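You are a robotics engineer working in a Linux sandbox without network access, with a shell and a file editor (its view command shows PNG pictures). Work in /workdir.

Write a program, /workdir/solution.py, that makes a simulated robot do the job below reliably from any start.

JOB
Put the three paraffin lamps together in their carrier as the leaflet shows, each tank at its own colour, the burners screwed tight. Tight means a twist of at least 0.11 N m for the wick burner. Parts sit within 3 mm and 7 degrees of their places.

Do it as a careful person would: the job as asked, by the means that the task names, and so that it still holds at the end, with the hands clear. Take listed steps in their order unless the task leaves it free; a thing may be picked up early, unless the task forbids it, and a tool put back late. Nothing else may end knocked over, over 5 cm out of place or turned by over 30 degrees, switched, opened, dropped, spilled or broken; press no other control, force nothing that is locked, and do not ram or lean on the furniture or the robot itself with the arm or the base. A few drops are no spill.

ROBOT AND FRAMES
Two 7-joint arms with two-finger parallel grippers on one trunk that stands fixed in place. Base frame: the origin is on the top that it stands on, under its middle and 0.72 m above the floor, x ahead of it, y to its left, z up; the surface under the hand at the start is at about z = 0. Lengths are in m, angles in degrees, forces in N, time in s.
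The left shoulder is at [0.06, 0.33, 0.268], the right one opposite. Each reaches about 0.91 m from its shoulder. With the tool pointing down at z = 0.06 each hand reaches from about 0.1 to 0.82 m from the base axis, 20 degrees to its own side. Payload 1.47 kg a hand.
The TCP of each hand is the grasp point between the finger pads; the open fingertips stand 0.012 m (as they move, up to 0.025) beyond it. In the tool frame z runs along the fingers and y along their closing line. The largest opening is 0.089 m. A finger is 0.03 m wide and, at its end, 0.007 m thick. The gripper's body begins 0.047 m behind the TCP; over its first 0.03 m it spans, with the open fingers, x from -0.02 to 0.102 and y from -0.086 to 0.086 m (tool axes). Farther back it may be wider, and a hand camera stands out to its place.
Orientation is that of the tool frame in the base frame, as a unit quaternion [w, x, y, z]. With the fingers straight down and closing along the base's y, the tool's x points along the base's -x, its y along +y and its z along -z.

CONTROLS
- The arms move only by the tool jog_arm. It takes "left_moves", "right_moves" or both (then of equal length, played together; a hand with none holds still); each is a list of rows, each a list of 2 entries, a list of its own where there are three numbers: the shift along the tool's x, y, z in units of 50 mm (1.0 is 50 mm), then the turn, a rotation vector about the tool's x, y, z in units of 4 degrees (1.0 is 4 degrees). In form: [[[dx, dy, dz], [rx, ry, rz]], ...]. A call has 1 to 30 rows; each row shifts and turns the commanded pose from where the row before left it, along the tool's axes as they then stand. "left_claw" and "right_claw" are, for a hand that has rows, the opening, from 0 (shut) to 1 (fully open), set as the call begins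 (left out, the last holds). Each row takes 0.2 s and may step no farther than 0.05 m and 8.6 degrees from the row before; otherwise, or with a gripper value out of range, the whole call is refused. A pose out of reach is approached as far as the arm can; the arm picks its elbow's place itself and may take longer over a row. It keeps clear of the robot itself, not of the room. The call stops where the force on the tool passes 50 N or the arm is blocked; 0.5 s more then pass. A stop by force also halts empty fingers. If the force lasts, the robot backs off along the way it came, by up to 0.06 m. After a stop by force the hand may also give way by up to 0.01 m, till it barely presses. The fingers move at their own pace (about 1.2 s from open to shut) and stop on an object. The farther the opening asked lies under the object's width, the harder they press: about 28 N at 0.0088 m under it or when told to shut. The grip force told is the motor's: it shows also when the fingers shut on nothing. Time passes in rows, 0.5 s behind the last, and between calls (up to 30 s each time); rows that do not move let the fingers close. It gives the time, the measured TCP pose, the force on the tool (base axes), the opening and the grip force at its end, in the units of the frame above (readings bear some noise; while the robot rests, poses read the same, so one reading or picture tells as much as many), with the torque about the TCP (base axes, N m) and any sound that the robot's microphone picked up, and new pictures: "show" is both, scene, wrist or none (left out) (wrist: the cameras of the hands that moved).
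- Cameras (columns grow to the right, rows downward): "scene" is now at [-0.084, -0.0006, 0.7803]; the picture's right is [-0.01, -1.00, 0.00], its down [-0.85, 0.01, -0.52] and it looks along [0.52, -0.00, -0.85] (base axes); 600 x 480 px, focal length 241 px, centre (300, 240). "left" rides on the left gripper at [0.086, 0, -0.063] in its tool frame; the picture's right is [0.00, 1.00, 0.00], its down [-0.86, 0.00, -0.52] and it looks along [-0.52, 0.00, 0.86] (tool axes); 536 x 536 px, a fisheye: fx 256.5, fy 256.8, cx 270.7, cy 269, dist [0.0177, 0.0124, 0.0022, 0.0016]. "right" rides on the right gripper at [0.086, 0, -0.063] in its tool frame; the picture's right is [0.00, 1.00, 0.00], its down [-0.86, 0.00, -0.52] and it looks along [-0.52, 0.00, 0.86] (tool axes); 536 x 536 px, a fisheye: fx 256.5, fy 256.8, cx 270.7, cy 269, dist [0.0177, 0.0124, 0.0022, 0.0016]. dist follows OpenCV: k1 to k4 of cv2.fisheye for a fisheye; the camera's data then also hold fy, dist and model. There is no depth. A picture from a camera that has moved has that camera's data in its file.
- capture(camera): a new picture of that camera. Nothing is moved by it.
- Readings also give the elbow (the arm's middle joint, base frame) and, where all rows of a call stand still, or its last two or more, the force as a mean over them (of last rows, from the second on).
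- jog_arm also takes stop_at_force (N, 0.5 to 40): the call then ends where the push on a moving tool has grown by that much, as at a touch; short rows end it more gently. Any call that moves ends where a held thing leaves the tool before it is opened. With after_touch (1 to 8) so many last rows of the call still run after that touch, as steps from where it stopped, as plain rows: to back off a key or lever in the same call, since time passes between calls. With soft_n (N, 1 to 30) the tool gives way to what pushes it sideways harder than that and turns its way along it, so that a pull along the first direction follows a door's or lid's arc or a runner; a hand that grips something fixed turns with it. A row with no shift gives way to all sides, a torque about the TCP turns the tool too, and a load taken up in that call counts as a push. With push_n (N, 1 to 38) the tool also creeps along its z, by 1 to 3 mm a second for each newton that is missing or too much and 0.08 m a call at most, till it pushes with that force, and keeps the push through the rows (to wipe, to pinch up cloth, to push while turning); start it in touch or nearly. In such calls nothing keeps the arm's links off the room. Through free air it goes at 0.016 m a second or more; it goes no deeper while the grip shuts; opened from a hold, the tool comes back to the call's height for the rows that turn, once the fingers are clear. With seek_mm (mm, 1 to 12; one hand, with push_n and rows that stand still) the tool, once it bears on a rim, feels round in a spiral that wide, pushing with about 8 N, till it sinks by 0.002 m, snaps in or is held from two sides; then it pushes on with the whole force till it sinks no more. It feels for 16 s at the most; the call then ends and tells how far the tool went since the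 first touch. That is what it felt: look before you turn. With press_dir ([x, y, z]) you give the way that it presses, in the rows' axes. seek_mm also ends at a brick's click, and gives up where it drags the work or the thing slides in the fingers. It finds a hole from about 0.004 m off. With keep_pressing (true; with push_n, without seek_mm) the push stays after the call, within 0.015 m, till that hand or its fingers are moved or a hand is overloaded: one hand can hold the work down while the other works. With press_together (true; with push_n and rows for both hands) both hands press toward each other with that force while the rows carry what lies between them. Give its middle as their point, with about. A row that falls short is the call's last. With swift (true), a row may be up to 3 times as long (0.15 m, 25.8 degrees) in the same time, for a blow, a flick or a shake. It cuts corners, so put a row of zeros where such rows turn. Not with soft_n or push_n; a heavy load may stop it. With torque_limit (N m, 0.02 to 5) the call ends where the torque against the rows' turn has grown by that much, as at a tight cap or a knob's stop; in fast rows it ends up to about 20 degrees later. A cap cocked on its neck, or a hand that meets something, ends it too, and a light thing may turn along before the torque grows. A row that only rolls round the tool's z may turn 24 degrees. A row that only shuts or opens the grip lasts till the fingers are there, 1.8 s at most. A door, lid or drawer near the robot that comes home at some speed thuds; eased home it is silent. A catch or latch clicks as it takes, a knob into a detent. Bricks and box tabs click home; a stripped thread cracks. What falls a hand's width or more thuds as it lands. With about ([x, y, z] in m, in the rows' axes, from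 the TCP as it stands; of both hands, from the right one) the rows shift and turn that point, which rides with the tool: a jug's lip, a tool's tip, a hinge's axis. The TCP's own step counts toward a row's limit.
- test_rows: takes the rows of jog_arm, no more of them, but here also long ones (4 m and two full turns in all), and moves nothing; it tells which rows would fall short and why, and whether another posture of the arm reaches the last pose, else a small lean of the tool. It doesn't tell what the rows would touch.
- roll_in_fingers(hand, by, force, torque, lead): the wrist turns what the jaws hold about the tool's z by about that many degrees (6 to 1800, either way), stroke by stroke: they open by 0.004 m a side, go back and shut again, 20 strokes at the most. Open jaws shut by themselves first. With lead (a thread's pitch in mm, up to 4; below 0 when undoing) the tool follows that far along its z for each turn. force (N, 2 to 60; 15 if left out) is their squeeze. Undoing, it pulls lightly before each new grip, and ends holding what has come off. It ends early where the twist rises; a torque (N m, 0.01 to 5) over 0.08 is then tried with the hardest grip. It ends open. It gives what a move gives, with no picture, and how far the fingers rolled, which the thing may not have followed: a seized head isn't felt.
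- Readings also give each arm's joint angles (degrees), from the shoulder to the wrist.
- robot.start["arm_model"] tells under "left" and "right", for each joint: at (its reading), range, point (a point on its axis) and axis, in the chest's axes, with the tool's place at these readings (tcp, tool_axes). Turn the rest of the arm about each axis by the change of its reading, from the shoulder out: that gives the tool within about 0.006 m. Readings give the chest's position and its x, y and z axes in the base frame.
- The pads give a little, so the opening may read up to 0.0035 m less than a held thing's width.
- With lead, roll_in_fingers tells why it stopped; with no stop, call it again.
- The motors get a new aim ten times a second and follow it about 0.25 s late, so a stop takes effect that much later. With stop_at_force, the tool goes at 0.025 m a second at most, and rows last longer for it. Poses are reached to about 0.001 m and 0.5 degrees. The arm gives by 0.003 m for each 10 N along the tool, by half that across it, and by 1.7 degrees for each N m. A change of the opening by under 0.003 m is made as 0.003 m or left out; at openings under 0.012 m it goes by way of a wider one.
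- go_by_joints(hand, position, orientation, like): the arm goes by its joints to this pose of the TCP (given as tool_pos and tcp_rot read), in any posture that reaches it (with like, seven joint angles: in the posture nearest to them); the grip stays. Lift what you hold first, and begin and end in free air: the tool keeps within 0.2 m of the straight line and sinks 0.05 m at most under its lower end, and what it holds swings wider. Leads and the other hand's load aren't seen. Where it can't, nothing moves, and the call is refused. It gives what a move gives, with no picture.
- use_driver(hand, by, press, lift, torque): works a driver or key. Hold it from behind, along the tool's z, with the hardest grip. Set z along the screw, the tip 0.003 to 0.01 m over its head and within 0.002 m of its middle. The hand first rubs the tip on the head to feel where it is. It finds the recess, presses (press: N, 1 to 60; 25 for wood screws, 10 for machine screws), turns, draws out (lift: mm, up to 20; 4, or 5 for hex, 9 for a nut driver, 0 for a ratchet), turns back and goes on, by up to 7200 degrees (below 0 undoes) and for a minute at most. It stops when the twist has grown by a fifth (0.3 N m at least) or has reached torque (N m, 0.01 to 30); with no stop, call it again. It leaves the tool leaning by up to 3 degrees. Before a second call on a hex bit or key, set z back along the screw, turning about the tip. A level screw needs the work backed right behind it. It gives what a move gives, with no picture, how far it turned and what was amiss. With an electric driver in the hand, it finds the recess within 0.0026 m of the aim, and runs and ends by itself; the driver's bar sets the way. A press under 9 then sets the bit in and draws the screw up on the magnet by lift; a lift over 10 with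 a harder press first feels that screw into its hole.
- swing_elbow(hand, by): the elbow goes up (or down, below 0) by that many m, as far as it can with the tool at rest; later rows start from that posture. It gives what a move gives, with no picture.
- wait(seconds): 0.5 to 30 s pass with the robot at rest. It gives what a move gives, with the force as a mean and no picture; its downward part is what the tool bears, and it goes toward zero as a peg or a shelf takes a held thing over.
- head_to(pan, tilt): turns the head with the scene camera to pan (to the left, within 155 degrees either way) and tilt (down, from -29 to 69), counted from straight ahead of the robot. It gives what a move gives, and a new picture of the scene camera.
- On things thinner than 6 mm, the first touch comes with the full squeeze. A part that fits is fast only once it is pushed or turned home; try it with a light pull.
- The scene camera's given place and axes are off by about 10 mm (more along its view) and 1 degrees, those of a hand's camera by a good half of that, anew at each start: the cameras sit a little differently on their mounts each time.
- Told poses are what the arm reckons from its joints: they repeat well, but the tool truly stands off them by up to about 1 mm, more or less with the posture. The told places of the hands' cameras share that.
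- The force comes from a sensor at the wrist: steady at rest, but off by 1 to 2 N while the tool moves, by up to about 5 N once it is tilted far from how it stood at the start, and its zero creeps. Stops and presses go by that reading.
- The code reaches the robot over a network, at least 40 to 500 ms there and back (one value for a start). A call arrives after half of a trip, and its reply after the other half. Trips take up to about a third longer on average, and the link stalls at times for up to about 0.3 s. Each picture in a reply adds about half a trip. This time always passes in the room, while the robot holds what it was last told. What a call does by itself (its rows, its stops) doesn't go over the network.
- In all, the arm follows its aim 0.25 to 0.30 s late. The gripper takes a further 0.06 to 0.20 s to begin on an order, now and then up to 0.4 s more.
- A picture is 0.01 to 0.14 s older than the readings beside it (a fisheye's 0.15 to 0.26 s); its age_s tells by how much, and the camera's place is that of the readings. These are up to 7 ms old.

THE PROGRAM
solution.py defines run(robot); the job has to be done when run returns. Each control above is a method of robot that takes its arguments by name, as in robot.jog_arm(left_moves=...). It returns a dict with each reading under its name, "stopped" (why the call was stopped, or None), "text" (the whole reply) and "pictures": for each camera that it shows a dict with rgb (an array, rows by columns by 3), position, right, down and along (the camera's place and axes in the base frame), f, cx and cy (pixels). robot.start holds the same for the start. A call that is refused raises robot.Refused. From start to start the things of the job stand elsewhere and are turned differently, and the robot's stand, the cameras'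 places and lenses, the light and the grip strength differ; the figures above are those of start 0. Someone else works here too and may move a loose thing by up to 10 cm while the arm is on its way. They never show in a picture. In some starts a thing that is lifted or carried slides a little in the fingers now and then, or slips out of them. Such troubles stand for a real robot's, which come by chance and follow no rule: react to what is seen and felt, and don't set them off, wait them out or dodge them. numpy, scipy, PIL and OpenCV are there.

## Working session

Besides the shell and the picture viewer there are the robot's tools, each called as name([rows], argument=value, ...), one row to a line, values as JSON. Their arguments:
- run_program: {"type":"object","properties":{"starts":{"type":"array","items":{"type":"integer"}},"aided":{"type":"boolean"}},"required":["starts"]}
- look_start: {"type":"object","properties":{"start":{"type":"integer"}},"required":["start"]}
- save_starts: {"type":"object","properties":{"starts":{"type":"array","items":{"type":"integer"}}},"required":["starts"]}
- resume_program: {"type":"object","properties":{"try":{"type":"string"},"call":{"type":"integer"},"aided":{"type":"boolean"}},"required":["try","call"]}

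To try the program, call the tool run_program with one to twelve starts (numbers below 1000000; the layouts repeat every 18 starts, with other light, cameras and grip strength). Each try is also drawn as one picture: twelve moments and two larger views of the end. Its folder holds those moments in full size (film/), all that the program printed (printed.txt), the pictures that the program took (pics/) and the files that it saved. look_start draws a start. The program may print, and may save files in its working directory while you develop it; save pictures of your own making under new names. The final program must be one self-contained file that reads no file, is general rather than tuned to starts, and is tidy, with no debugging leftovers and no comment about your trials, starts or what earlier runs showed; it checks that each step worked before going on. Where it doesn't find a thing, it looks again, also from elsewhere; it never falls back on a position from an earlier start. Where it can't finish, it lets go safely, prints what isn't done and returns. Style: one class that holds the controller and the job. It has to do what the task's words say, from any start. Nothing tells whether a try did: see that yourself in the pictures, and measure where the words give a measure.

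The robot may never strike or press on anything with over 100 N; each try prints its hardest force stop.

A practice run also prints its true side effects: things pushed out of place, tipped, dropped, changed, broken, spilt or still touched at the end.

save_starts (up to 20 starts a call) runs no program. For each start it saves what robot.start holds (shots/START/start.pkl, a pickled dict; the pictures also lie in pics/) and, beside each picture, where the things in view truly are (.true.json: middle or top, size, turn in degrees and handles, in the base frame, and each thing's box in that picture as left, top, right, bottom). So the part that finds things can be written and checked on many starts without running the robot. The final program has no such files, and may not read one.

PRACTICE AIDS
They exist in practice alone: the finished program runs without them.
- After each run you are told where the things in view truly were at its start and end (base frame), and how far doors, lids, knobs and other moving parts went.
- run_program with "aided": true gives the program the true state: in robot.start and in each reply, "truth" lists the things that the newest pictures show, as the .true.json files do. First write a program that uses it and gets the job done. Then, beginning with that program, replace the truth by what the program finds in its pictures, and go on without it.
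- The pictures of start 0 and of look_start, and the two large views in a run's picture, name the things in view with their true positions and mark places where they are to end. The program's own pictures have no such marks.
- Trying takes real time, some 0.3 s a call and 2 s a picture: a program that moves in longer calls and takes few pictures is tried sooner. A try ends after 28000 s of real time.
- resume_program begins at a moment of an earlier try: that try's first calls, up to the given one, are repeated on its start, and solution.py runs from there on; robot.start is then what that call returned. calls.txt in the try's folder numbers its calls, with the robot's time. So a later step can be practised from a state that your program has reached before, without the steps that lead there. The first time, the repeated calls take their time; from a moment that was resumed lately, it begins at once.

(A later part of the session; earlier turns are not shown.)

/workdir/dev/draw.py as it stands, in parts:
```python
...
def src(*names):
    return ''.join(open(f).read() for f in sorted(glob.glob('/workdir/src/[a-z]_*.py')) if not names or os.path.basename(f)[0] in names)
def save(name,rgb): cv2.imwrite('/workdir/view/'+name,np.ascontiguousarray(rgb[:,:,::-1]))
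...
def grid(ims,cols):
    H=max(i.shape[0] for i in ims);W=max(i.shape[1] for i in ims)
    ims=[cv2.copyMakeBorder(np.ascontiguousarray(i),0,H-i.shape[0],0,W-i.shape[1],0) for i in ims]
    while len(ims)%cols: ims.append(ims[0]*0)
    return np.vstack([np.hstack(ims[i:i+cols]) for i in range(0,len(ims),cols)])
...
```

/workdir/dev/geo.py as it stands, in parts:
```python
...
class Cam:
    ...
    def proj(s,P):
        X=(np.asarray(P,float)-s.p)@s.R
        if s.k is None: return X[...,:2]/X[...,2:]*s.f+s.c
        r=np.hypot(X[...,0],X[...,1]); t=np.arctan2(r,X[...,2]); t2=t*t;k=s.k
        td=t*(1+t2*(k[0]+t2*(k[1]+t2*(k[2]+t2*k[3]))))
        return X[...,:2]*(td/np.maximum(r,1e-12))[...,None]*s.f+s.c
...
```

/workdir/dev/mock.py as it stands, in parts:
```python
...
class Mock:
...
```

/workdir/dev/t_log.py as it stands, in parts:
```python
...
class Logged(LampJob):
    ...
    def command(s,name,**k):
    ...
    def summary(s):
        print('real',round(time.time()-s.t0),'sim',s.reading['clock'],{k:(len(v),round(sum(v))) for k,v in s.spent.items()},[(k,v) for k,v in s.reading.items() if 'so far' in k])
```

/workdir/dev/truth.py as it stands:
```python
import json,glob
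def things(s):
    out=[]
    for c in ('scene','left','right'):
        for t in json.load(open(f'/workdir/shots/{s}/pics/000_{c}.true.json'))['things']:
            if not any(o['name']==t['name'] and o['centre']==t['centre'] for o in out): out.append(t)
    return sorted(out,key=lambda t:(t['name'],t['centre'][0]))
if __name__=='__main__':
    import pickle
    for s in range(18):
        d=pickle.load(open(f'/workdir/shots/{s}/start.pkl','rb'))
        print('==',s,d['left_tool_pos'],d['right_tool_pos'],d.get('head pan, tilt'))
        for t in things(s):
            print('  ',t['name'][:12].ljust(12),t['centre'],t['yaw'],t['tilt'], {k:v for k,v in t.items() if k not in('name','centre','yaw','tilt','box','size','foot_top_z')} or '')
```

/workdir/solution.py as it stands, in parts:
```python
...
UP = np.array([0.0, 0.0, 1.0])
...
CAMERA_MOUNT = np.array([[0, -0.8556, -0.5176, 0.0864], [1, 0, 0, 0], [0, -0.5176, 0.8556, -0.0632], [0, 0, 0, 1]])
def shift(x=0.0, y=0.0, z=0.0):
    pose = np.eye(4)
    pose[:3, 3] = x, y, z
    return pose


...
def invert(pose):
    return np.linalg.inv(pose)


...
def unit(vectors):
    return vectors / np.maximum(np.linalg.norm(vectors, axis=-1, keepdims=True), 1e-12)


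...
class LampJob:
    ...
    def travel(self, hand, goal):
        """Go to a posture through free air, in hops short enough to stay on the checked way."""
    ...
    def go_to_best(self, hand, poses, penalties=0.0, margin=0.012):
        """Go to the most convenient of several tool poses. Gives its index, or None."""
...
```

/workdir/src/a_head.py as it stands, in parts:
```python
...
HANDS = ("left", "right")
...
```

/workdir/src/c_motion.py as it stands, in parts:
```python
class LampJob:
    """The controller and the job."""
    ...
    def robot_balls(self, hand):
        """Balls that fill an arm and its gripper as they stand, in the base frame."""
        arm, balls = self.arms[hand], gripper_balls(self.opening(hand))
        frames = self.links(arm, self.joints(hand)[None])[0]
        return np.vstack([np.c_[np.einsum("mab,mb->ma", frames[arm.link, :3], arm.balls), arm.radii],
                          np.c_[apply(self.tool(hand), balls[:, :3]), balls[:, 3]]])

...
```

run_program(starts=[19,20,21,23,24,26,27,28,30,31,33,35], aided=true)

```text
start 19: the program ran to its end; ended at 161 s after 111 calls; force stops 0; side effects: none; picture: runs/011_start19/film.png
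truly, at the start (base frame, m): lamp carrier middle [0.31, -0.035, 0.026], turned -90.0 degrees; red lamp tank middle [0.491, 0.471, 0.023], turned -101.0 degrees; flame dome middle [0.599, -0.293, 0.013], turned 150.0 degrees; glass chimney middle [0.426, -0.341, 0.056], turned 165.0 degrees; reflector middle [0.261, -0.437, 0.055], turned -90.0 degrees; green lamp tank middle [0.488, 0.362, 0.029], turned 29.0 degrees; flame dome middle [0.162, -0.457, 0.013], turned 163.0 degrees; glass chimney middle [0.35, -0.353, 0.056], turned -90.0 degrees; reflector middle [0.349, -0.437, 0.055], turned -90.0 degrees; blue lamp tank middle [0.24, 0.33, 0.031], turned -28.0 degrees; flame dome middle [0.173, -0.355, 0.013], turned 162.0 degrees; glass chimney middle [0.27, -0.568, 0.048], turned 150.0 degrees; reflector middle [0.437, -0.437, 0.055], turned -90.0 degrees; wick burner middle [0.262, 0.243, 0.041], turned -90.0 degrees; wick burner middle [0.341, 0.293, 0.024], turned 66.0 degrees; wick burner middle [0.491, 0.232, 0.019], turned -129.0 degrees
truly, at the end (base frame, m): lamp carrier middle [0.31, -0.035, 0.026], turned -90.0 degrees; red lamp tank middle [0.491, 0.471, 0.023], turned -101.0 degrees; flame dome middle [0.599, -0.293, 0.013], turned 150.0 degrees; glass chimney middle [0.426, -0.341, 0.056], turned 165.0 degrees; reflector middle [0.261, -0.437, 0.055], turned -90.0 degrees; green lamp tank middle [0.488, 0.362, 0.029], turned 29.0 degrees; flame dome middle [0.162, -0.457, 0.013], turned 163.0 degrees; glass chimney middle [0.35, -0.353, 0.056], turned -90.0 degrees; reflector middle [0.349, -0.437, 0.055], turned -90.0 degrees; blue lamp tank middle [0.24, 0.33, 0.031], turned -28.0 degrees; flame dome middle [0.173, -0.355, 0.013], turned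 162.0 degrees; glass chimney middle [0.27, -0.568, 0.048], turned 150.0 degrees; reflector middle [0.437, -0.437, 0.055], turned -90.0 degrees; wick burner middle [0.262, 0.243, 0.041], turned -90.0 degrees; wick burner middle [0.341, 0.293, 0.024], turned 66.0 degrees; wick burner middle [0.491, 0.232, 0.019], turned -129.0 degrees
layout 1
real 655 sim 160.1 {'jog_arm': (1, 4), 'go_by_joints': (66, 485), 'capture': (44, 164)} []

start 20: the program ran to its end; ended at 154 s after 112 calls; force stops 0; side effects: none; picture: runs/011_start20/film.png
truly, at the start (base frame, m): lamp carrier middle [0.31, 0.065, 0.026], turned -90.0 degrees; red lamp tank middle [0.413, 0.548, 0.023], turned -132.0 degrees; flame dome middle [0.244, -0.414, 0.013], turned -11.0 degrees; glass chimney middle [0.442, -0.263, 0.056], turned -33.0 degrees; reflector middle [0.261, -0.337, 0.055], turned -90.0 degrees; green lamp tank middle [0.599, 0.485, 0.023], turned -67.0 degrees; flame dome middle [0.326, -0.127, 0.013], turned -41.0 degrees; glass chimney middle [0.35, -0.253, 0.056], turned -90.0 degrees; reflector middle [0.349, -0.337, 0.055], turned -90.0 degrees; blue lamp tank middle [0.288, 0.487, 0.031], turned 176.0 degrees; flame dome middle [0.4, 0.014, 0.013], turned 66.0 degrees; glass chimney middle [0.178, -0.327, 0.048], turned 64.0 degrees; reflector middle [0.437, -0.337, 0.055], turned -90.0 degrees; wick burner middle [0.262, 0.343, 0.041], turned -90.0 degrees; wick burner middle [0.389, 0.4, 0.024], turned 141.0 degrees; wick burner middle [0.505, 0.386, 0.016], turned 75.0 degrees
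truly, at the end (base frame, m): lamp carrier middle [0.31, 0.065, 0.026], turned -90.0 degrees; red lamp tank middle [0.413, 0.548, 0.023], turned -132.0 degrees; flame dome middle [0.244, -0.414, 0.013], turned -11.0 degrees; glass chimney middle [0.442, -0.263, 0.056], turned -33.0 degrees; reflector middle [0.261, -0.337, 0.055], turned -90.0 degrees; green lamp tank middle [0.599, 0.485, 0.023], turned -67.0 degrees; flame dome middle [0.326, -0.127, 0.013], turned -41.0 degrees; glass chimney middle [0.35, -0.253, 0.056], turned -90.0 degrees; reflector middle [0.349, -0.337, 0.055], turned -90.0 degrees; blue lamp tank middle [0.288, 0.487, 0.031], turned 176.0 degrees; flame dome middle [0.4, 0.014, 0.013], turned 66.0 degrees; glass chimney middle [0.178, -0.327, 0.048], turned 64.0 degrees; reflector middle [0.437, -0.337, 0.055], turned -90.0 degrees; wick burner middle [0.262, 0.343, 0.041], turned -90.0 degrees; wick burner middle [0.389, 0.4, 0.024], turned 141.0 degrees; wick burner middle [0.505, 0.386, 0.016], turned 75.0 degrees
layout 2
real 658 sim 153.4 {'jog_arm': (2, 8), 'go_by_joints': (66, 508), 'capture': (44, 139)} []

start 21: the program ran to its end; ended at 191 s after 121 calls; force stops 0; side effects: none; picture: runs/011_start21/film.png
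truly, at the start (base frame, m): lamp carrier middle [0.26, 0.115, 0.026], turned -90.0 degrees; red lamp tank middle [0.322, 0.581, 0.027], turned -26.0 degrees; flame dome middle [0.349, 0.038, 0.013], turned 172.0 degrees; glass chimney middle [0.056, -0.22, 0.048], turned 139.0 degrees; reflector middle [0.211, -0.287, 0.055], turned -90.0 degrees; green lamp tank middle [0.449, 0.572, 0.029], turned 43.0 degrees; flame dome middle [0.465, -0.335, 0.013], turned 154.0 degrees; glass chimney middle [0.3, -0.203, 0.056], turned -90.0 degrees; reflector middle [0.299, -0.287, 0.055], turned -90.0 degrees; blue lamp tank middle [0.206, 0.567, 0.029], turned 103.0 degrees; flame dome middle [0.344, -0.068, 0.013], turned 166.0 degrees; glass chimney middle [0.455, -0.403, 0.048], turned 34.0 degrees; reflector middle [0.387, -0.287, 0.055], turned -90.0 degrees; wick burner middle [0.234, 0.4, 0.041], turned -89.0 degrees; wick burner middle [0.322, 0.401, 0.041], turned -89.0 degrees; wick burner middle [0.492, 0.401, 0.016], turned 54.0 degrees
truly, at the end (base frame, m): lamp carrier middle [0.26, 0.115, 0.026], turned -90.0 degrees; red lamp tank middle [0.322, 0.581, 0.027], turned -26.0 degrees; flame dome middle [0.349, 0.038, 0.013], turned 172.0 degrees; glass chimney middle [0.056, -0.22, 0.048], turned 139.0 degrees; reflector middle [0.211, -0.287, 0.055], turned -90.0 degrees; green lamp tank middle [0.449, 0.572, 0.029], turned 43.0 degrees; flame dome middle [0.465, -0.335, 0.013], turned 154.0 degrees; glass chimney middle [0.3, -0.203, 0.056], turned -90.0 degrees; reflector middle [0.299, -0.287, 0.055], turned -90.0 degrees; blue lamp tank middle [0.206, 0.567, 0.029], turned 103.0 degrees; flame dome middle [0.344, -0.068, 0.013], turned 166.0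 degrees; glass chimney middle [0.455, -0.403, 0.048], turned 34.0 degrees; reflector middle [0.387, -0.287, 0.055], turned -90.0 degrees; wick burner middle [0.234, 0.4, 0.041], turned -89.0 degrees; wick burner middle [0.322, 0.401, 0.041], turned -89.0 degrees; wick burner middle [0.492, 0.401, 0.016], turned 54.0 degrees
layout 3
STOPPED 99 go_by_joints stopped (right hand): the arm was blocked (upper arm on something outside); the commanded pose is now the measured one
real 778 sim 190.7 {'jog_arm': (1, 4), 'go_by_joints': (77, 611), 'capture': (43, 155)} [('hardest press of base, trunk or arm so far', '35 N'), ('stops so far', 1)]

start 23: the program ran to its end; ended at 177 s after 109 calls; force stops 0; side effects: none; picture: runs/011_start23/film.png
truly, at the start (base frame, m): lamp carrier middle [0.26, 0.115, 0.026], turned -90.0 degrees; red lamp tank middle [0.285, 0.5, 0.031], turned -91.0 degrees; flame dome middle [0.288, -0.075, 0.013], turned -10.0 degrees; glass chimney middle [0.217, -0.381, 0.048], turned -69.0 degrees; reflector middle [0.211, -0.287, 0.055], turned -90.0 degrees; green lamp tank middle [0.397, 0.488, 0.031], turned -20.0 degrees; flame dome middle [0.2, -0.206, 0.021], turned 47.0 degrees; glass chimney middle [0.3, -0.203, 0.056], turned -90.0 degrees; reflector middle [0.299, -0.287, 0.055], turned -90.0 degrees; blue lamp tank middle [0.176, 0.523, 0.031], turned 143.0 degrees; flame dome middle [0.523, -0.222, 0.013], turned 97.0 degrees; glass chimney middle [0.551, -0.317, 0.048], turned -43.0 degrees; reflector middle [0.387, -0.287, 0.055], turned -90.0 degrees; wick burner middle [0.194, 0.402, 0.041], turned -91.0 degrees; wick burner middle [0.325, 0.341, 0.019], turned 103.0 degrees; wick burner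 middle [0.37, 0.399, 0.041], turned -91.0 degrees
truly, at the end (base frame, m): lamp carrier middle [0.26, 0.115, 0.026], turned -90.0 degrees; red lamp tank middle [0.285, 0.5, 0.031], turned -91.0 degrees; flame dome middle [0.288, -0.075, 0.013], turned -10.0 degrees; glass chimney middle [0.217, -0.381, 0.048], turned -69.0 degrees; reflector middle [0.211, -0.287, 0.055], turned -90.0 degrees; green lamp tank middle [0.397, 0.488, 0.031], turned -20.0 degrees; flame dome middle [0.2, -0.206, 0.021], turned 47.0 degrees; glass chimney middle [0.3, -0.203, 0.056], turned -90.0 degrees; reflector middle [0.299, -0.287, 0.055], turned -90.0 degrees; blue lamp tank middle [0.176, 0.523, 0.031], turned 143.0 degrees; flame dome middle [0.596, -0.241, 0.013], turned 98.0 degrees; glass chimney middle [0.551, -0.317, 0.048], turned -43.0 degrees; reflector middle [0.387, -0.287, 0.055], turned -90.0 degrees; wick burner middle [0.194, 0.402, 0.041], turned -91.0 degrees; wick burner middle [0.325, 0.341, 0.019], turned 103.0 degrees; wick burner middle [0.37, 0.399, 0.041], turned -91.0 degrees
layout 5
moved flame dome [0.596, -0.241, 0.013] 98.0 0 at call 86 dome3
real 740 sim 176.4 {'go_by_joints': (65, 561), 'capture': (44, 175)} []

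start 24: the program ran to its end; ended at 187 s after 119 calls; force stops 0; side effects: none; picture: runs/011_start24/film.png
truly, at the start (base frame, m): lamp carrier middle [0.26, -0.085, 0.026], turned -90.0 degrees; red lamp tank middle [0.315, 0.325, 0.031], turned -92.0 degrees; flame dome middle [0.201, -0.644, 0.013], turned -40.0 degrees; glass chimney middle [0.119, -0.618, 0.048], turned -169.0 degrees; reflector middle [0.211, -0.487, 0.055], turned -90.0 degrees; green lamp tank middle [0.457, 0.313, 0.028], turned -26.0 degrees; flame dome middle [0.466, -0.598, 0.013], turned -36.0 degrees; glass chimney middle [0.3, -0.403, 0.056], turned -90.0 degrees; reflector middle [0.299, -0.487, 0.055], turned -90.0 degrees; blue lamp tank middle [0.227, 0.328, 0.031], turned -92.0 degrees; flame dome middle [0.349, -0.209, 0.013], turned 168.0 degrees; glass chimney middle [0.567, -0.443, 0.048], turned 47.0 degrees; reflector middle [0.387, -0.487, 0.055], turned -90.0 degrees; wick burner middle [0.223, 0.228, 0.041], turned -92.0 degrees; wick burner middle [0.372, 0.113, 0.016], turned 11.0 degrees; wick burner middle [0.399, 0.222, 0.041], turned -92.0 degrees
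truly, at the end (base frame, m): lamp carrier middle [0.26, -0.085, 0.026], turned -90.0 degrees; red lamp tank middle [0.315, 0.325, 0.031], turned -92.0 degrees; flame dome middle [0.201, -0.644, 0.013], turned -40.0 degrees; glass chimney middle [0.119, -0.618, 0.048], turned -169.0 degrees; reflector middle [0.211, -0.487, 0.055], turned -90.0 degrees; green lamp tank middle [0.457, 0.313, 0.028], turned -26.0 degrees; flame dome middle [0.466, -0.598, 0.013], turned -36.0 degrees; glass chimney middle [0.3, -0.403, 0.056], turned -90.0 degrees; reflector middle [0.299, -0.487, 0.055], turned -90.0 degrees; blue lamp tank middle [0.227, 0.328, 0.031], turned -92.0 degrees; flame dome middle [0.349, -0.209, 0.013], turned 168.0 degrees; glass chimney middle [0.567, -0.443, 0.048], turned 47.0 degrees; reflector middle [0.387, -0.487, 0.055], turned -90.0 degrees; wick burner middle [0.223, 0.228, 0.041], turned -92.0 degrees; wick burner middle [0.372, 0.113, 0.016], turned 11.0 degrees; wick burner middle [0.399, 0.222, 0.041], turned -92.0 degrees
layout 6
real 703 sim 186.8 {'jog_arm': (1, 5), 'go_by_joints': (74, 543), 'capture': (44, 151)} []

start 26: the program ran to its end; ended at 159 s after 112 calls; force stops 0; side effects: none; picture: runs/011_start26/film.png
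truly, at the start (base frame, m): lamp carrier middle [0.26, -0.035, 0.026], turned -90.0 degrees; red lamp tank middle [0.301, 0.343, 0.031], turned -90.0 degrees; flame dome middle [0.2, -0.548, 0.013], turned -79.0 degrees; glass chimney middle [0.532, -0.401, 0.048], turned 100.0 degrees; reflector middle [0.211, -0.437, 0.055], turned -90.0 degrees; green lamp tank middle [0.452, 0.343, 0.027], turned -108.0 degrees; flame dome middle [0.338, -0.284, 0.021], turned 57.0 degrees; glass chimney middle [0.3, -0.353, 0.056], turned -90.0 degrees; reflector middle [0.299, -0.437, 0.055], turned -90.0 degrees; blue lamp tank middle [0.209, 0.39, 0.031], turned 92.0 degrees; flame dome middle [0.134, -0.459, 0.013], turned 67.0 degrees; glass chimney middle [0.53, -0.327, 0.048], turned 112.0 degrees; reflector middle [0.387, -0.437, 0.055], turned -90.0 degrees; wick burner middle [0.184, 0.293, 0.024], turned 33.0 degrees; wick burner middle [0.329, 0.133, 0.016], turned -170.0 degrees; wick burner middle [0.388, 0.243, 0.041], turned -90.0 degrees
truly, at the end (base frame, m): lamp carrier middle [0.26, -0.035, 0.026], turned -90.0 degrees; red lamp tank middle [0.301, 0.343, 0.031], turned -90.0 degrees; flame dome middle [0.2, -0.548, 0.013], turned -79.0 degrees; glass chimney middle [0.532, -0.401, 0.048], turned 100.0 degrees; reflector middle [0.211, -0.437, 0.055], turned -90.0 degrees; green lamp tank middle [0.452, 0.343, 0.027], turned -108.0 degrees; flame dome middle [0.338, -0.284, 0.021], turned 57.0 degrees; glass chimney middle [0.3, -0.353, 0.056], turned -90.0 degrees; reflector middle [0.299, -0.437, 0.055], turned -90.0 degrees; blue lamp tank middle [0.209, 0.39, 0.031], turned 92.0 degrees; flame dome middle [0.134, -0.459, 0.013], turned 67.0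 degrees; glass chimney middle [0.53, -0.327, 0.048], turned 112.0 degrees; reflector middle [0.387, -0.437, 0.055], turned -90.0 degrees; wick burner middle [0.184, 0.293, 0.024], turned 33.0 degrees; wick burner middle [0.329, 0.133, 0.016], turned -170.0 degrees; wick burner middle [0.388, 0.243, 0.041], turned -90.0 degrees
layout 8
real 620 sim 158.8 {'jog_arm': (1, 3), 'go_by_joints': (67, 474), 'capture': (44, 138)} []

start 27: the program ran to its end; ended at 165 s after 110 calls; force stops 0; side effects: none; picture: runs/011_start27/film.png
truly, at the start (base frame, m): lamp carrier middle [0.31, -0.035, 0.026], turned -90.0 degrees; red lamp tank middle [0.352, 0.383, 0.031], turned -81.0 degrees; flame dome middle [0.564, -0.388, 0.013], turned 49.0 degrees; glass chimney middle [0.378, -0.234, 0.048], turned -48.0 degrees; reflector middle [0.261, -0.437, 0.055], turned -90.0 degrees; green lamp tank middle [0.502, 0.416, 0.026], turned -75.0 degrees; flame dome middle [0.195, -0.408, 0.013], turned 103.0 degrees; glass chimney middle [0.35, -0.353, 0.056], turned -90.0 degrees; reflector middle [0.349, -0.437, 0.055], turned -90.0 degrees; blue lamp tank middle [0.239, 0.372, 0.031], turned -54.0 degrees; flame dome middle [0.399, 0.015, 0.013], turned -117.0 degrees; glass chimney middle [0.26, -0.524, 0.048], turned -169.0 degrees; reflector middle [0.437, -0.437, 0.055], turned -90.0 degrees; wick burner middle [0.278, 0.27, 0.041], turned -81.0 degrees; wick burner middle [0.425, 0.179, 0.016], turned -104.0 degrees; wick burner middle [0.498, 0.277, 0.019], turned -116.0 degrees
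truly, at the end (base frame, m): lamp carrier middle [0.31, -0.035, 0.026], turned -90.0 degrees; red lamp tank middle [0.352, 0.383, 0.031], turned -81.0 degrees; flame dome middle [0.564, -0.388, 0.013], turned 49.0 degrees; glass chimney middle [0.378, -0.234, 0.048], turned -48.0 degrees; reflector middle [0.261, -0.437, 0.055], turned -90.0 degrees; green lamp tank middle [0.502, 0.416, 0.026], turned -75.0 degrees; flame dome middle [0.195, -0.408, 0.013], turned 103.0 degrees; glass chimney middle [0.35, -0.353, 0.056], turned -90.0 degrees; reflector middle [0.349, -0.437, 0.055], turned -90.0 degrees; blue lamp tank middle [0.239, 0.372, 0.031], turned -54.0 degrees; flame dome middle [0.399, 0.015, 0.013], turned -117.0 degrees; glass chimney middle [0.26, -0.524, 0.048], turned -169.0 degrees; reflector middle [0.437, -0.437, 0.055], turned -90.0 degrees; wick burner middle [0.278, 0.27, 0.041], turned -81.0 degrees; wick burner middle [0.425, 0.179, 0.016], turned -104.0 degrees; wick burner middle [0.498, 0.277, 0.019], turned -116.0 degrees
layout 9
real 619 sim 164.6 {'jog_arm': (1, 4), 'go_by_joints': (65, 463), 'capture': (44, 149)} []

start 28: the program ran to its end; ended at 135 s after 113 calls; force stops 0; side effects: none; picture: runs/011_start28/film.png
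truly, at the start (base frame, m): lamp carrier middle [0.31, 0.015, 0.026], turned -90.0 degrees; red lamp tank middle [0.374, 0.43, 0.031], turned -121.0 degrees; flame dome middle [0.41, -0.133, 0.013], turned 73.0 degrees; glass chimney middle [0.131, -0.491, 0.048], turned 144.0 degrees; reflector middle [0.261, -0.387, 0.055], turned -90.0 degrees; green lamp tank middle [0.461, 0.416, 0.031], turned -172.0 degrees; flame dome middle [0.571, -0.239, 0.013], turned 138.0 degrees; glass chimney middle [0.35, -0.303, 0.056], turned -90.0 degrees; reflector middle [0.349, -0.387, 0.055], turned -90.0 degrees; blue lamp tank middle [0.249, 0.466, 0.03], turned -125.0 degrees; flame dome middle [0.32, -0.476, 0.013], turned 169.0 degrees; glass chimney middle [0.426, -0.288, 0.056], turned 178.0 degrees; reflector middle [0.437, -0.387, 0.055], turned -90.0 degrees; wick burner middle [0.264, 0.305, 0.041], turned -89.0 degrees; wick burner middle [0.379, 0.256, 0.02], turned -25.0 degrees; wick burner middle [0.509, 0.382, 0.016], turned -157.0 degrees
truly, at the end (base frame, m): lamp carrier middle [0.31, 0.015, 0.026], turned -90.0 degrees; red lamp tank middle [0.374, 0.43, 0.031], turned -121.0 degrees; flame dome middle [0.41, -0.133, 0.013], turned 73.0 degrees; glass chimney middle [0.131, -0.491, 0.048], turned 144.0 degrees; reflector middle [0.261, -0.387, 0.055], turned -90.0 degrees; green lamp tank middle [0.461, 0.416, 0.031], turned -172.0 degrees; flame dome middle [0.571, -0.239, 0.013], turned 138.0 degrees; glass chimney middle [0.35, -0.303, 0.056], turned -90.0 degrees; reflector middle [0.349, -0.387, 0.055], turned -90.0 degrees; blue lamp tank middle [0.249, 0.466, 0.03], turned -125.0 degrees; flame dome middle [0.32, -0.476, 0.013], turned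 169.0 degrees; glass chimney middle [0.426, -0.288, 0.056], turned 178.0 degrees; reflector middle [0.437, -0.387, 0.055], turned -90.0 degrees; wick burner middle [0.264, 0.305, 0.041], turned -89.0 degrees; wick burner middle [0.379, 0.256, 0.02], turned -25.0 degrees; wick burner middle [0.509, 0.382, 0.016], turned -157.0 degrees
layout 10
real 558 sim 135.2 {'jog_arm': (2, 7), 'go_by_joints': (67, 420), 'capture': (44, 128)} []

start 30: the program ran to its end; ended at 171 s after 114 calls; force stops 0; side effects: none; picture: runs/011_start30/film.png
truly, at the start (base frame, m): lamp carrier middle [0.26, 0.115, 0.026], turned -90.0 degrees; red lamp tank middle [0.301, 0.496, 0.031], turned -90.0 degrees; flame dome middle [0.265, -0.145, 0.021], turned -171.0 degrees; glass chimney middle [0.555, -0.279, 0.048], turned -37.0 degrees; reflector middle [0.211, -0.287, 0.055], turned -90.0 degrees; green lamp tank middle [0.448, 0.504, 0.028], turned -22.0 degrees; flame dome middle [0.356, -0.226, 0.021], turned -127.0 degrees; glass chimney middle [0.3, -0.203, 0.056], turned -90.0 degrees; reflector middle [0.299, -0.287, 0.055], turned -90.0 degrees; blue lamp tank middle [0.199, 0.513, 0.031], turned 31.0 degrees; flame dome middle [0.179, -0.404, 0.013], turned -99.0 degrees; glass chimney middle [0.065, -0.222, 0.048], turned 175.0 degrees; reflector middle [0.387, -0.287, 0.055], turned -90.0 degrees; wick burner middle [0.2, 0.443, 0.024], turned -114.0 degrees; wick burner middle [0.294, 0.441, 0.024], turned -108.0 degrees; wick burner middle [0.454, 0.414, 0.016], turned 75.0 degrees
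truly, at the end (base frame, m): lamp carrier middle [0.26, 0.115, 0.026], turned -90.0 degrees; red lamp tank middle [0.301, 0.496, 0.031], turned -90.0 degrees; flame dome middle [0.265, -0.145, 0.021], turned -171.0 degrees; glass chimney middle [0.555, -0.279, 0.048], turned -37.0 degrees; reflector middle [0.211, -0.287, 0.055], turned -90.0 degrees; green lamp tank middle [0.448, 0.504, 0.028], turned -22.0 degrees; flame dome middle [0.356, -0.226, 0.021], turned -127.0 degrees; glass chimney middle [0.3, -0.203, 0.056], turned -90.0 degrees; reflector middle [0.299, -0.287, 0.055], turned -90.0 degrees; blue lamp tank middle [0.199, 0.513, 0.031], turned 31.0 degrees; flame dome middle [0.179, -0.404, 0.013], turned -99.0 degrees; glass chimney middle [0.065, -0.222, 0.048], turned 175.0 degrees; reflector middle [0.387, -0.287, 0.055], turned -90.0 degrees; wick burner middle [0.2, 0.443, 0.024], turned -114.0 degrees; wick burner middle [0.294, 0.441, 0.024], turned -108.0 degrees; wick burner middle [0.454, 0.414, 0.016], turned 75.0 degrees
layout 12
STOPPED 97 go_by_joints stopped (right hand): the arm was blocked (upper arm on something outside); the commanded pose is now the measured one
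real 669 sim 170.8 {'jog_arm': (1, 4), 'go_by_joints': (73, 529), 'capture': (40, 127)} [('hardest press of base, trunk or arm so far', '54 N'), ('stops so far', 1)]

start 31: the program ran to its end; ended at 178 s after 119 calls; force stops 0; side effects: none; picture: runs/011_start31/film.png
truly, at the start (base frame, m): lamp carrier middle [0.26, 0.115, 0.026], turned -90.0 degrees; red lamp tank middle [0.299, 0.513, 0.031], turned -92.0 degrees; flame dome middle [0.44, -0.145, 0.017], turned 89.0 degrees; glass chimney middle [0.334, -0.38, 0.048], turned 125.0 degrees; reflector middle [0.211, -0.287, 0.055], turned -90.0 degrees; green lamp tank middle [0.413, 0.486, 0.031], turned 100.0 degrees; flame dome middle [0.266, -0.102, 0.017], turned -160.0 degrees; glass chimney middle [0.3, -0.203, 0.056], turned -90.0 degrees; reflector middle [0.299, -0.287, 0.055], turned -90.0 degrees; blue lamp tank middle [0.158, 0.555, 0.029], turned 157.0 degrees; flame dome middle [0.35, -0.073, 0.013], turned 175.0 degrees; glass chimney middle [0.537, -0.214, 0.02], turned -87.0 degrees; reflector middle [0.387, -0.287, 0.055], turned -90.0 degrees; wick burner middle [0.207, 0.415, 0.041], turned -92.0 degrees; wick burner middle [0.276, 0.361, 0.019], turned 169.0 degrees; wick burner middle [0.432, 0.369, 0.019], turned -83.0 degrees
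truly, at the end (base frame, m): lamp carrier middle [0.26, 0.115, 0.026], turned -90.0 degrees; red lamp tank middle [0.299, 0.513, 0.031], turned -92.0 degrees; flame dome middle [0.44, -0.145, 0.017], turned 89.0 degrees; glass chimney middle [0.334, -0.38, 0.048], turned 125.0 degrees; reflector middle [0.211, -0.287, 0.055], turned -90.0 degrees; green lamp tank middle [0.413, 0.486, 0.031], turned 100.0 degrees; flame dome middle [0.266, -0.102, 0.017], turned -160.0 degrees; glass chimney middle [0.3, -0.203, 0.056], turned -90.0 degrees; reflector middle [0.299, -0.287, 0.055], turned -90.0 degrees; blue lamp tank middle [0.158, 0.555, 0.029], turned 157.0 degrees; flame dome middle [0.35, -0.073, 0.013], turned 175.0 degrees; glass chimney middle [0.537, -0.214, 0.02], turned -87.0 degrees; reflector middle [0.387, -0.287, 0.055], turned -90.0 degrees; wick burner middle [0.207, 0.415, 0.041], turned -92.0 degrees; wick burner middle [0.276, 0.361, 0.019], turned 169.0 degrees; wick burner middle [0.432, 0.369, 0.019], turned -83.0 degrees
layout 13
real 700 sim 177.9 {'jog_arm': (2, 7), 'go_by_joints': (73, 544), 'capture': (44, 146)} []

start 33: the program ran to its end; ended at 173 s after 118 calls; force stops 0; side effects: none; picture: runs/011_start33/film.png
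truly, at the start (base frame, m): lamp carrier middle [0.26, -0.185, 0.026], turned -90.0 degrees; red lamp tank middle [0.27, 0.241, 0.031], turned 51.0 degrees; flame dome middle [0.363, -0.431, 0.021], turned -110.0 degrees; glass chimney middle [0.463, -0.708, 0.048], turned -15.0 degrees; reflector middle [0.211, -0.587, 0.055], turned -90.0 degrees; green lamp tank middle [0.517, 0.169, 0.023], turned -168.0 degrees; flame dome middle [0.398, -0.706, 0.013], turned 37.0 degrees; glass chimney middle [0.3, -0.503, 0.056], turned -90.0 degrees; reflector middle [0.299, -0.587, 0.055], turned -90.0 degrees; blue lamp tank middle [0.075, 0.178, 0.023], turned -8.0 degrees; flame dome middle [0.141, -0.586, 0.013], turned 58.0 degrees; glass chimney middle [0.194, -0.674, 0.048], turned -70.0 degrees; reflector middle [0.387, -0.587, 0.055], turned -90.0 degrees; wick burner middle [0.212, 0.093, 0.041], turned -90.0 degrees; wick burner middle [0.3, 0.093, 0.041], turned -90.0 degrees; wick burner middle [0.346, 0.139, 0.024], turned -176.0 degrees
truly, at the end (base frame, m): lamp carrier middle [0.26, -0.185, 0.026], turned -90.0 degrees; red lamp tank middle [0.27, 0.241, 0.031], turned 51.0 degrees; flame dome middle [0.363, -0.431, 0.021], turned -110.0 degrees; glass chimney middle [0.463, -0.708, 0.048], turned -15.0 degrees; reflector middle [0.211, -0.587, 0.055], turned -90.0 degrees; green lamp tank middle [0.517, 0.169, 0.023], turned -168.0 degrees; flame dome middle [0.398, -0.706, 0.013], turned 37.0 degrees; glass chimney middle [0.3, -0.503, 0.056], turned -90.0 degrees; reflector middle [0.299, -0.587, 0.055], turned -90.0 degrees; blue lamp tank middle [0.075, 0.178, 0.023], turned -8.0 degrees; glass chimney middle [0.194, -0.674, 0.048], turned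 -70.0 degrees; reflector middle [0.387, -0.587, 0.055], turned -90.0 degrees; wick burner middle [0.212, 0.093, 0.041], turned -90.0 degrees; wick burner middle [0.3, 0.093, 0.041], turned -90.0 degrees; wick burner middle [0.346, 0.139, 0.024], turned -176.0 degrees; chimney board middle [0.3, -0.515, 0.013], turned -90.0 degrees
layout 15
real 673 sim 172.9 {'jog_arm': (2, 8), 'go_by_joints': (72, 517), 'capture': (44, 145)} []

start 35: the program ran to its end; ended at 181 s after 110 calls; force stops 0; side effects: none; picture: runs/011_start35/film.png
truly, at the start (base frame, m): lamp carrier middle [0.31, -0.035, 0.026], turned -90.0 degrees; red lamp tank middle [0.398, 0.412, 0.028], turned -2.0 degrees; flame dome middle [0.289, -0.35, 0.021], turned -45.0 degrees; glass chimney middle [0.399, -0.15, 0.048], turned -82.0 degrees; reflector middle [0.261, -0.437, 0.055], turned -90.0 degrees; green lamp tank middle [0.511, 0.333, 0.027], turned -132.0 degrees; flame dome middle [0.175, -0.45, 0.013], turned -87.0 degrees; glass chimney middle [0.35, -0.353, 0.056], turned -90.0 degrees; reflector middle [0.349, -0.437, 0.055], turned -90.0 degrees; blue lamp tank middle [0.247, 0.419, 0.028], turned 165.0 degrees; flame dome middle [0.404, -0.295, 0.021], turned -42.0 degrees; glass chimney middle [0.586, -0.311, 0.021], turned -67.0 degrees; reflector middle [0.437, -0.437, 0.055], turned -90.0 degrees; wick burner middle [0.24, 0.299, 0.024], turned 54.0 degrees; wick burner middle [0.35, 0.243, 0.041], turned -90.0 degrees; wick burner middle [0.438, 0.243, 0.041], turned -90.0 degrees
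truly, at the end (base frame, m): lamp carrier middle [0.31, -0.035, 0.026], turned -90.0 degrees; red lamp tank middle [0.398, 0.412, 0.028], turned -2.0 degrees; flame dome middle [0.289, -0.35, 0.021], turned -45.0 degrees; glass chimney middle [0.399, -0.15, 0.048], turned -82.0 degrees; reflector middle [0.261, -0.437, 0.055], turned -90.0 degrees; green lamp tank middle [0.511, 0.333, 0.027], turned -132.0 degrees; flame dome middle [0.175, -0.45, 0.013], turned -87.0 degrees; glass chimney middle [0.35, -0.353, 0.056], turned -90.0 degrees; reflector middle [0.349, -0.437, 0.055], turned -90.0 degrees; blue lamp tank middle [0.247, 0.419, 0.028], turned 165.0 degrees; flame dome middle [0.404, -0.295, 0.021], turned -42.0 degrees; glass chimney middle [0.586, -0.311, 0.021], turned -67.0 degrees; reflector middle [0.437, -0.437, 0.055], turned -90.0 degrees; wick burner middle [0.24, 0.299, 0.024], turned 54.0 degrees; wick burner middle [0.35, 0.243, 0.041], turned -90.0 degrees; wick burner middle [0.438, 0.243, 0.041], turned -90.0 degrees
layout 17
real 687 sim 180.5 {'go_by_joints': (66, 506), 'capture': (44, 178)} []
```

```bash
cd /workdir/runs; for s in 21 30; do grep -B3 -A1 blocked 011_start$s/log.txt | cut -c1-220; done; grep -c REFUSED 011_*/log.txt | tr '\n' ' '; grep -h REFUSED 011_*/log.txt | cut -c1-330 | head -5; grep "no view" 011_*/log.txt
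```

```text
96 154.1 go_by_joints right [0.3829, -0.1425, 0.2123] [38, -15, -4, 134, -8, 64, 83] w 0.0888 F [0.0, -0.4, 0.0]  like [40, -15, -6, 134, -8, 64, 84] real 16.4 
97 155.9 go_by_joints right [0.2368, -0.087, 0.3191] [78, -31, -12, 129, -16, 89, 46] w 0.0888 F [-0.4, -0.3, 0.3]  like [82, -31, -14, 129, -17, 90, 47] real 4.6 
98 157.7 go_by_joints right [0.155, -0.1302, 0.3878] [118, -45, -20, 123, -24, 114, 7] w 0.0888 F [-0.5, -0.4, 0.2]  like [123, -47, -23, 123, -26, 115, 11] real 5.0 
99 159.7 go_by_joints right [0.0509, -0.2065, 0.1672] [131, -60, -23, 166, -19, 94, 6] w 0.0888 F [-0.5, -0.2, 0.2]  like [135, -63, -27, 166, -22, 95, 9] real 7.7 stopped (right hand): the arm was blocked (upper arm on 
100 162.8 go_by_joints right [0.0547, -0.1417, 0.2953] [126, -44, -18, 139, -14, 104, 38] w 0.0888 F [-0.6, -0.2, 0.5]  like [128, -44, -19, 139, -15, 104, 39] real 11.1 
94 144.5 go_by_joints right [0.2634, -0.0559, 0.2905] [60, -25, -3, 130, -6, 78, 94] w 0.0888 F [0.1, -0.1, 0.2]  like [63, -25, -6, 130, -7, 78, 95] real 6.7 
95 146.3 go_by_joints right [0.1311, 0.0069, 0.4117] [108, -20, -16, 106, -17, 101, 143] w 0.0888 F [0.1, -0.2, 0.3]  like [115, -21, -21, 105, -18, 102, 144] real 6.6 
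96 147.9 go_by_joints right [0.0656, -0.0932, 0.2953] [120, -40, -15, 138, -17, 95, 152] w 0.0888 F [0.4, -0.3, 0.4]  like [128, -42, -20, 137, -20, 97, 156] real 4.8 
97 150.4 go_by_joints right [0.0373, -0.2026, 0.1616] [137, -60, -16, 169, -20, 91, 164] w 0.0888 F [0.0, 0.0, 0.3]  like [140, -62, -18, 169, -22, 92, 167] real 6.2 stopped (right hand): the arm was blocked (upper arm o
no view chimney [ 0.065 -0.222  0.   ]
011_start19/log.txt:0 011_start20/log.txt:0 011_start21/log.txt:0 011_start23/log.txt:0 011_start24/log.txt:0 011_start26/log.txt:0 011_start27/log.txt:0 011_start28/log.txt:0 011_start30/log.txt:0 011_start31/log.txt:0 011_start33/log.txt:0 011_start35/log.txt:0 011_start21/log.txt:no view chimney [ 0.056 -0.22   0.   ]
011_start30/log.txt:no view dome [ 0.179 -0.404  0.   ]
011_start30/log.txt:no view dome [ 0.356 -0.226  0.008]
011_start30/log.txt:no view chimney [ 0.065 -0.222  0.   ]
011_start30/log.txt:no view chimney [ 0.065 -0.222  0.   ]
```

```bash
cd /workdir/dev; cat > g4.py <<'E'
from draw import *; from geo import Cam; import mock
exec(src('a','b','c'))
out=[]
for s in(12,13,15,6):
    m=mock.Mock(s); j=LampJob(m); c=Cam(m.start['pictures']['scene']); im=cv2.resize(c.rgb,None,fx=1.5,fy=1.5)
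    for h in HANDS:
        for b,l in zip(j.robot_balls(h),j.arms[h].link):
            cv2.circle(im,tuple((c.proj(b[:3])*1.5).astype(int).tolist()),int(b[3]*c.f[0]*1.5/((b[:3]-c.p)@c.R[:,2])),[(0,0,255),(255,0,0)][l%2],1)
    out.append(im)
save('a.png',grid(out,2))
E
python g4.py
```

```text
(no output)
```

View /workdir/view/a.png

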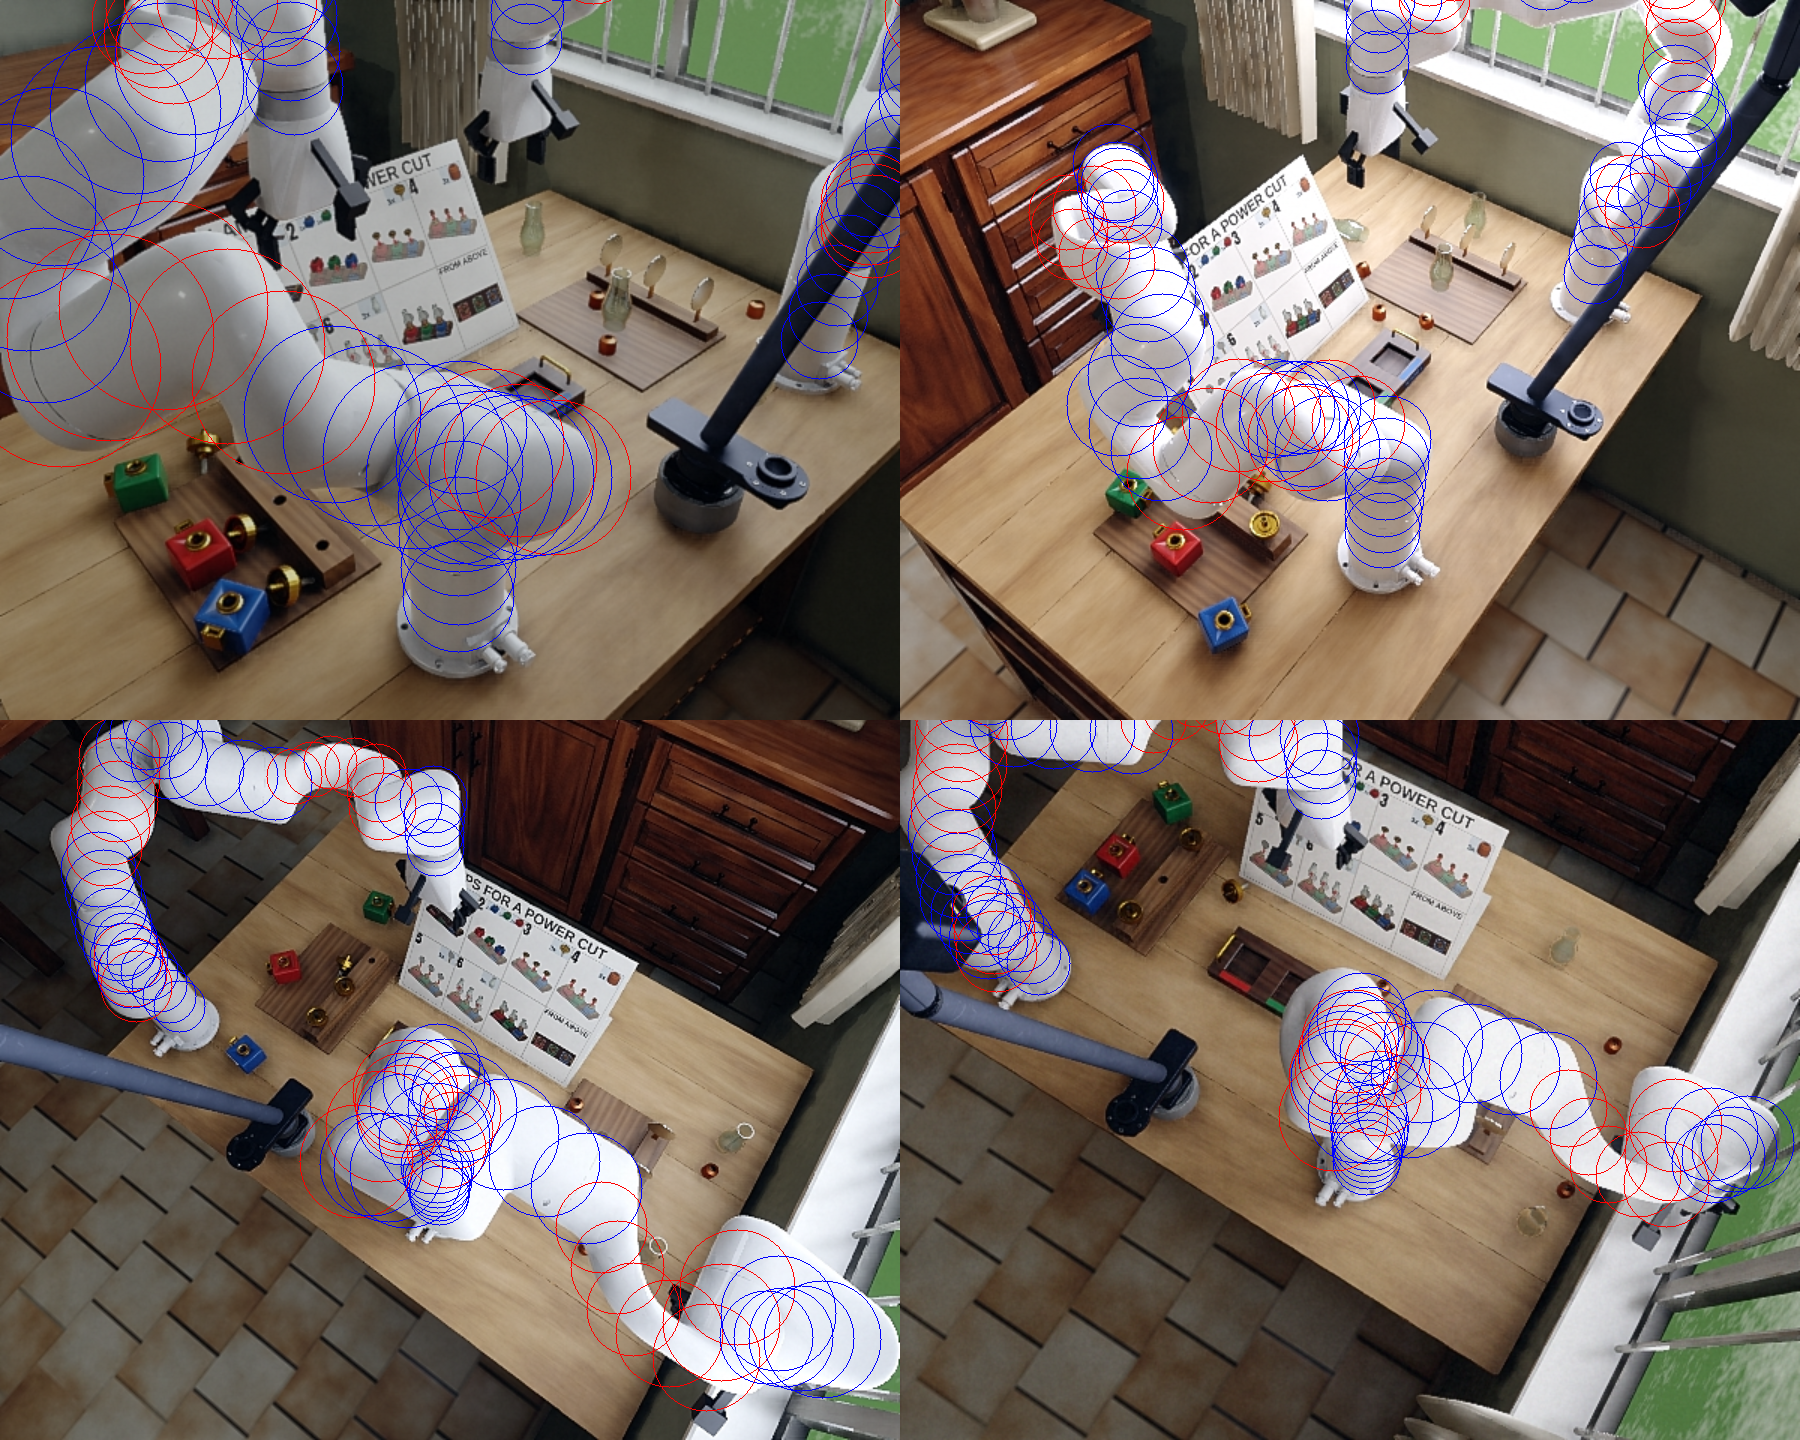

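```bash
cd /workdir; cat > dev/t_carve.py <<'E'
class Carve(Logged):
    def snap(s,hand,tag):
        o=s.command('capture',camera=hand); pic=dict(o['pictures'][hand]); pic['png']=cv2.imencode('.png',pic.pop('rgb'))[1]
        s.shots.append(dict(pic=pic,hand=hand,tag=tag,reading={k:v for k,v in s.reading.items() if k not in('pictures','arm_model','truth','text')}))
    def run(s):
        C=shift(0.26,0.015); s.shots=[]
        s.things=[Record(kind='room',pose=C),Record(kind='carrier',pose=C),Record(kind='leaflet',pose=C@shift(0.13,0))]
        s.travel('left',np.radians([0,-20,0,45,0,60,0]))
        cam=np.eye(4); al=unit(np.array([-0.36,0.5,0.0])); poses=[]
        for sg in(1,-1):
            cam[:3,2]=al; cam[:3,0]=sg*UP; cam[:3,1]=np.cross(al,sg*UP); cam[:3,3]=[0.40,-0.15,0.55]; poses.append(cam@invert(CAMERA_MOUNT))
        print(s.go_to_best('right',poses))
        for j1 in(0,45,90,135,170,-45,-90,-135):
            if s.travel('left',np.radians([j1,-20,0,45,0,30,0])): s.snap('right','a')
        for j1,j3,j5 in((-110,0,90),(-65,60,0),(-20,-90,-90),(20,90,60),(65,-60,-60),(110,0,90)):
            if s.travel('left',np.radians([j1,-35,j3,85,j5,100,0])): s.snap('right','b')
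        s.summary(); pickle.dump(dict(shots=s.shots,start={k:v for k,v in s.robot.start.items() if k!='pictures'}),open('data.pkl','wb'))
def run(robot): Carve(robot).run()
E
cat src/[a-z]_*.py dev/t_log.py dev/t_carve.py > solution.py; cd /tmp/w; python -c "
import sys; sys.path[:0]=['/workdir','/workdir/dev']
import solution,mock,time,truth
m=mock.Mock(0); j=solution.Carve(m); m.job=j; j.run()"
```

```text
0
real 5 sim 0.0 {'go_by_joints': (31, 0), 'capture': (13, 0)} []
```

run_program(starts=[0], aided=true)

```text
start 0: the program ran to its end; ended at 74 s after 45 calls; force stops 0; side effects: none; picture: runs/012_start0/film.png
truly, at the start (base frame, m): lamp carrier middle [0.26, 0.015, 0.026], turned -90.0 degrees; red lamp tank middle [0.314, 0.414, 0.031], turned -92.0 degrees; flame dome middle [0.192, -0.513, 0.013], turned -21.0 degrees; glass chimney middle [0.58, -0.29, 0.048], turned 160.0 degrees; reflector middle [0.211, -0.387, 0.055], turned -90.0 degrees; green lamp tank middle [0.462, 0.446, 0.028], turned -31.0 degrees; flame dome middle [0.433, -0.49, 0.013], turned 162.0 degrees; glass chimney middle [0.3, -0.303, 0.056], turned -90.0 degrees; reflector middle [0.299, -0.387, 0.055], turned -90.0 degrees; blue lamp tank middle [0.182, 0.399, 0.031], turned 72.0 degrees; flame dome middle [0.311, -0.483, 0.013], turned 126.0 degrees; glass chimney middle [0.388, -0.303, 0.056], turned -90.0 degrees; reflector middle [0.387, -0.387, 0.055], turned -90.0 degrees; wick burner middle [0.221, 0.318, 0.041], turned -92.0 degrees; wick burner middle [0.305, 0.252, 0.019], turned 115.0 degrees; wick burner middle [0.403, 0.367, 0.024], turned 145.0 degrees
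truly, at the end (base frame, m): lamp carrier middle [0.26, 0.015, 0.026], turned -90.0 degrees; red lamp tank middle [0.314, 0.414, 0.031], turned -92.0 degrees; glass chimney middle [0.58, -0.29, 0.048], turned 160.0 degrees; reflector middle [0.211, -0.387, 0.055], turned -90.0 degrees; green lamp tank middle [0.462, 0.446, 0.028], turned -31.0 degrees; flame dome middle [0.433, -0.49, 0.013], turned 162.0 degrees; glass chimney middle [0.3, -0.303, 0.056], turned -90.0 degrees; reflector middle [0.299, -0.387, 0.055], turned -90.0 degrees; blue lamp tank middle [0.182, 0.399, 0.031], turned 72.0 degrees; flame dome middle [0.311, -0.483, 0.013], turned 126.0 degrees; glass chimney middle [0.388, -0.303, 0.056], turned -90.0 degrees; reflector middle [0.387, -0.387, 0.055], turned -90.0 degrees; wick burner middle [0.221, 0.318, 0.041], turned -92.0 degrees; wick burner middle [0.305, 0.252, 0.019], turned 115.0 degrees; wick burner middle [0.403, 0.367, 0.024], turned 145.0 degrees
0
real 277 sim 73.2 {'go_by_joints': (31, 235), 'capture': (13, 35), 'refused': (1, 2)} []
```

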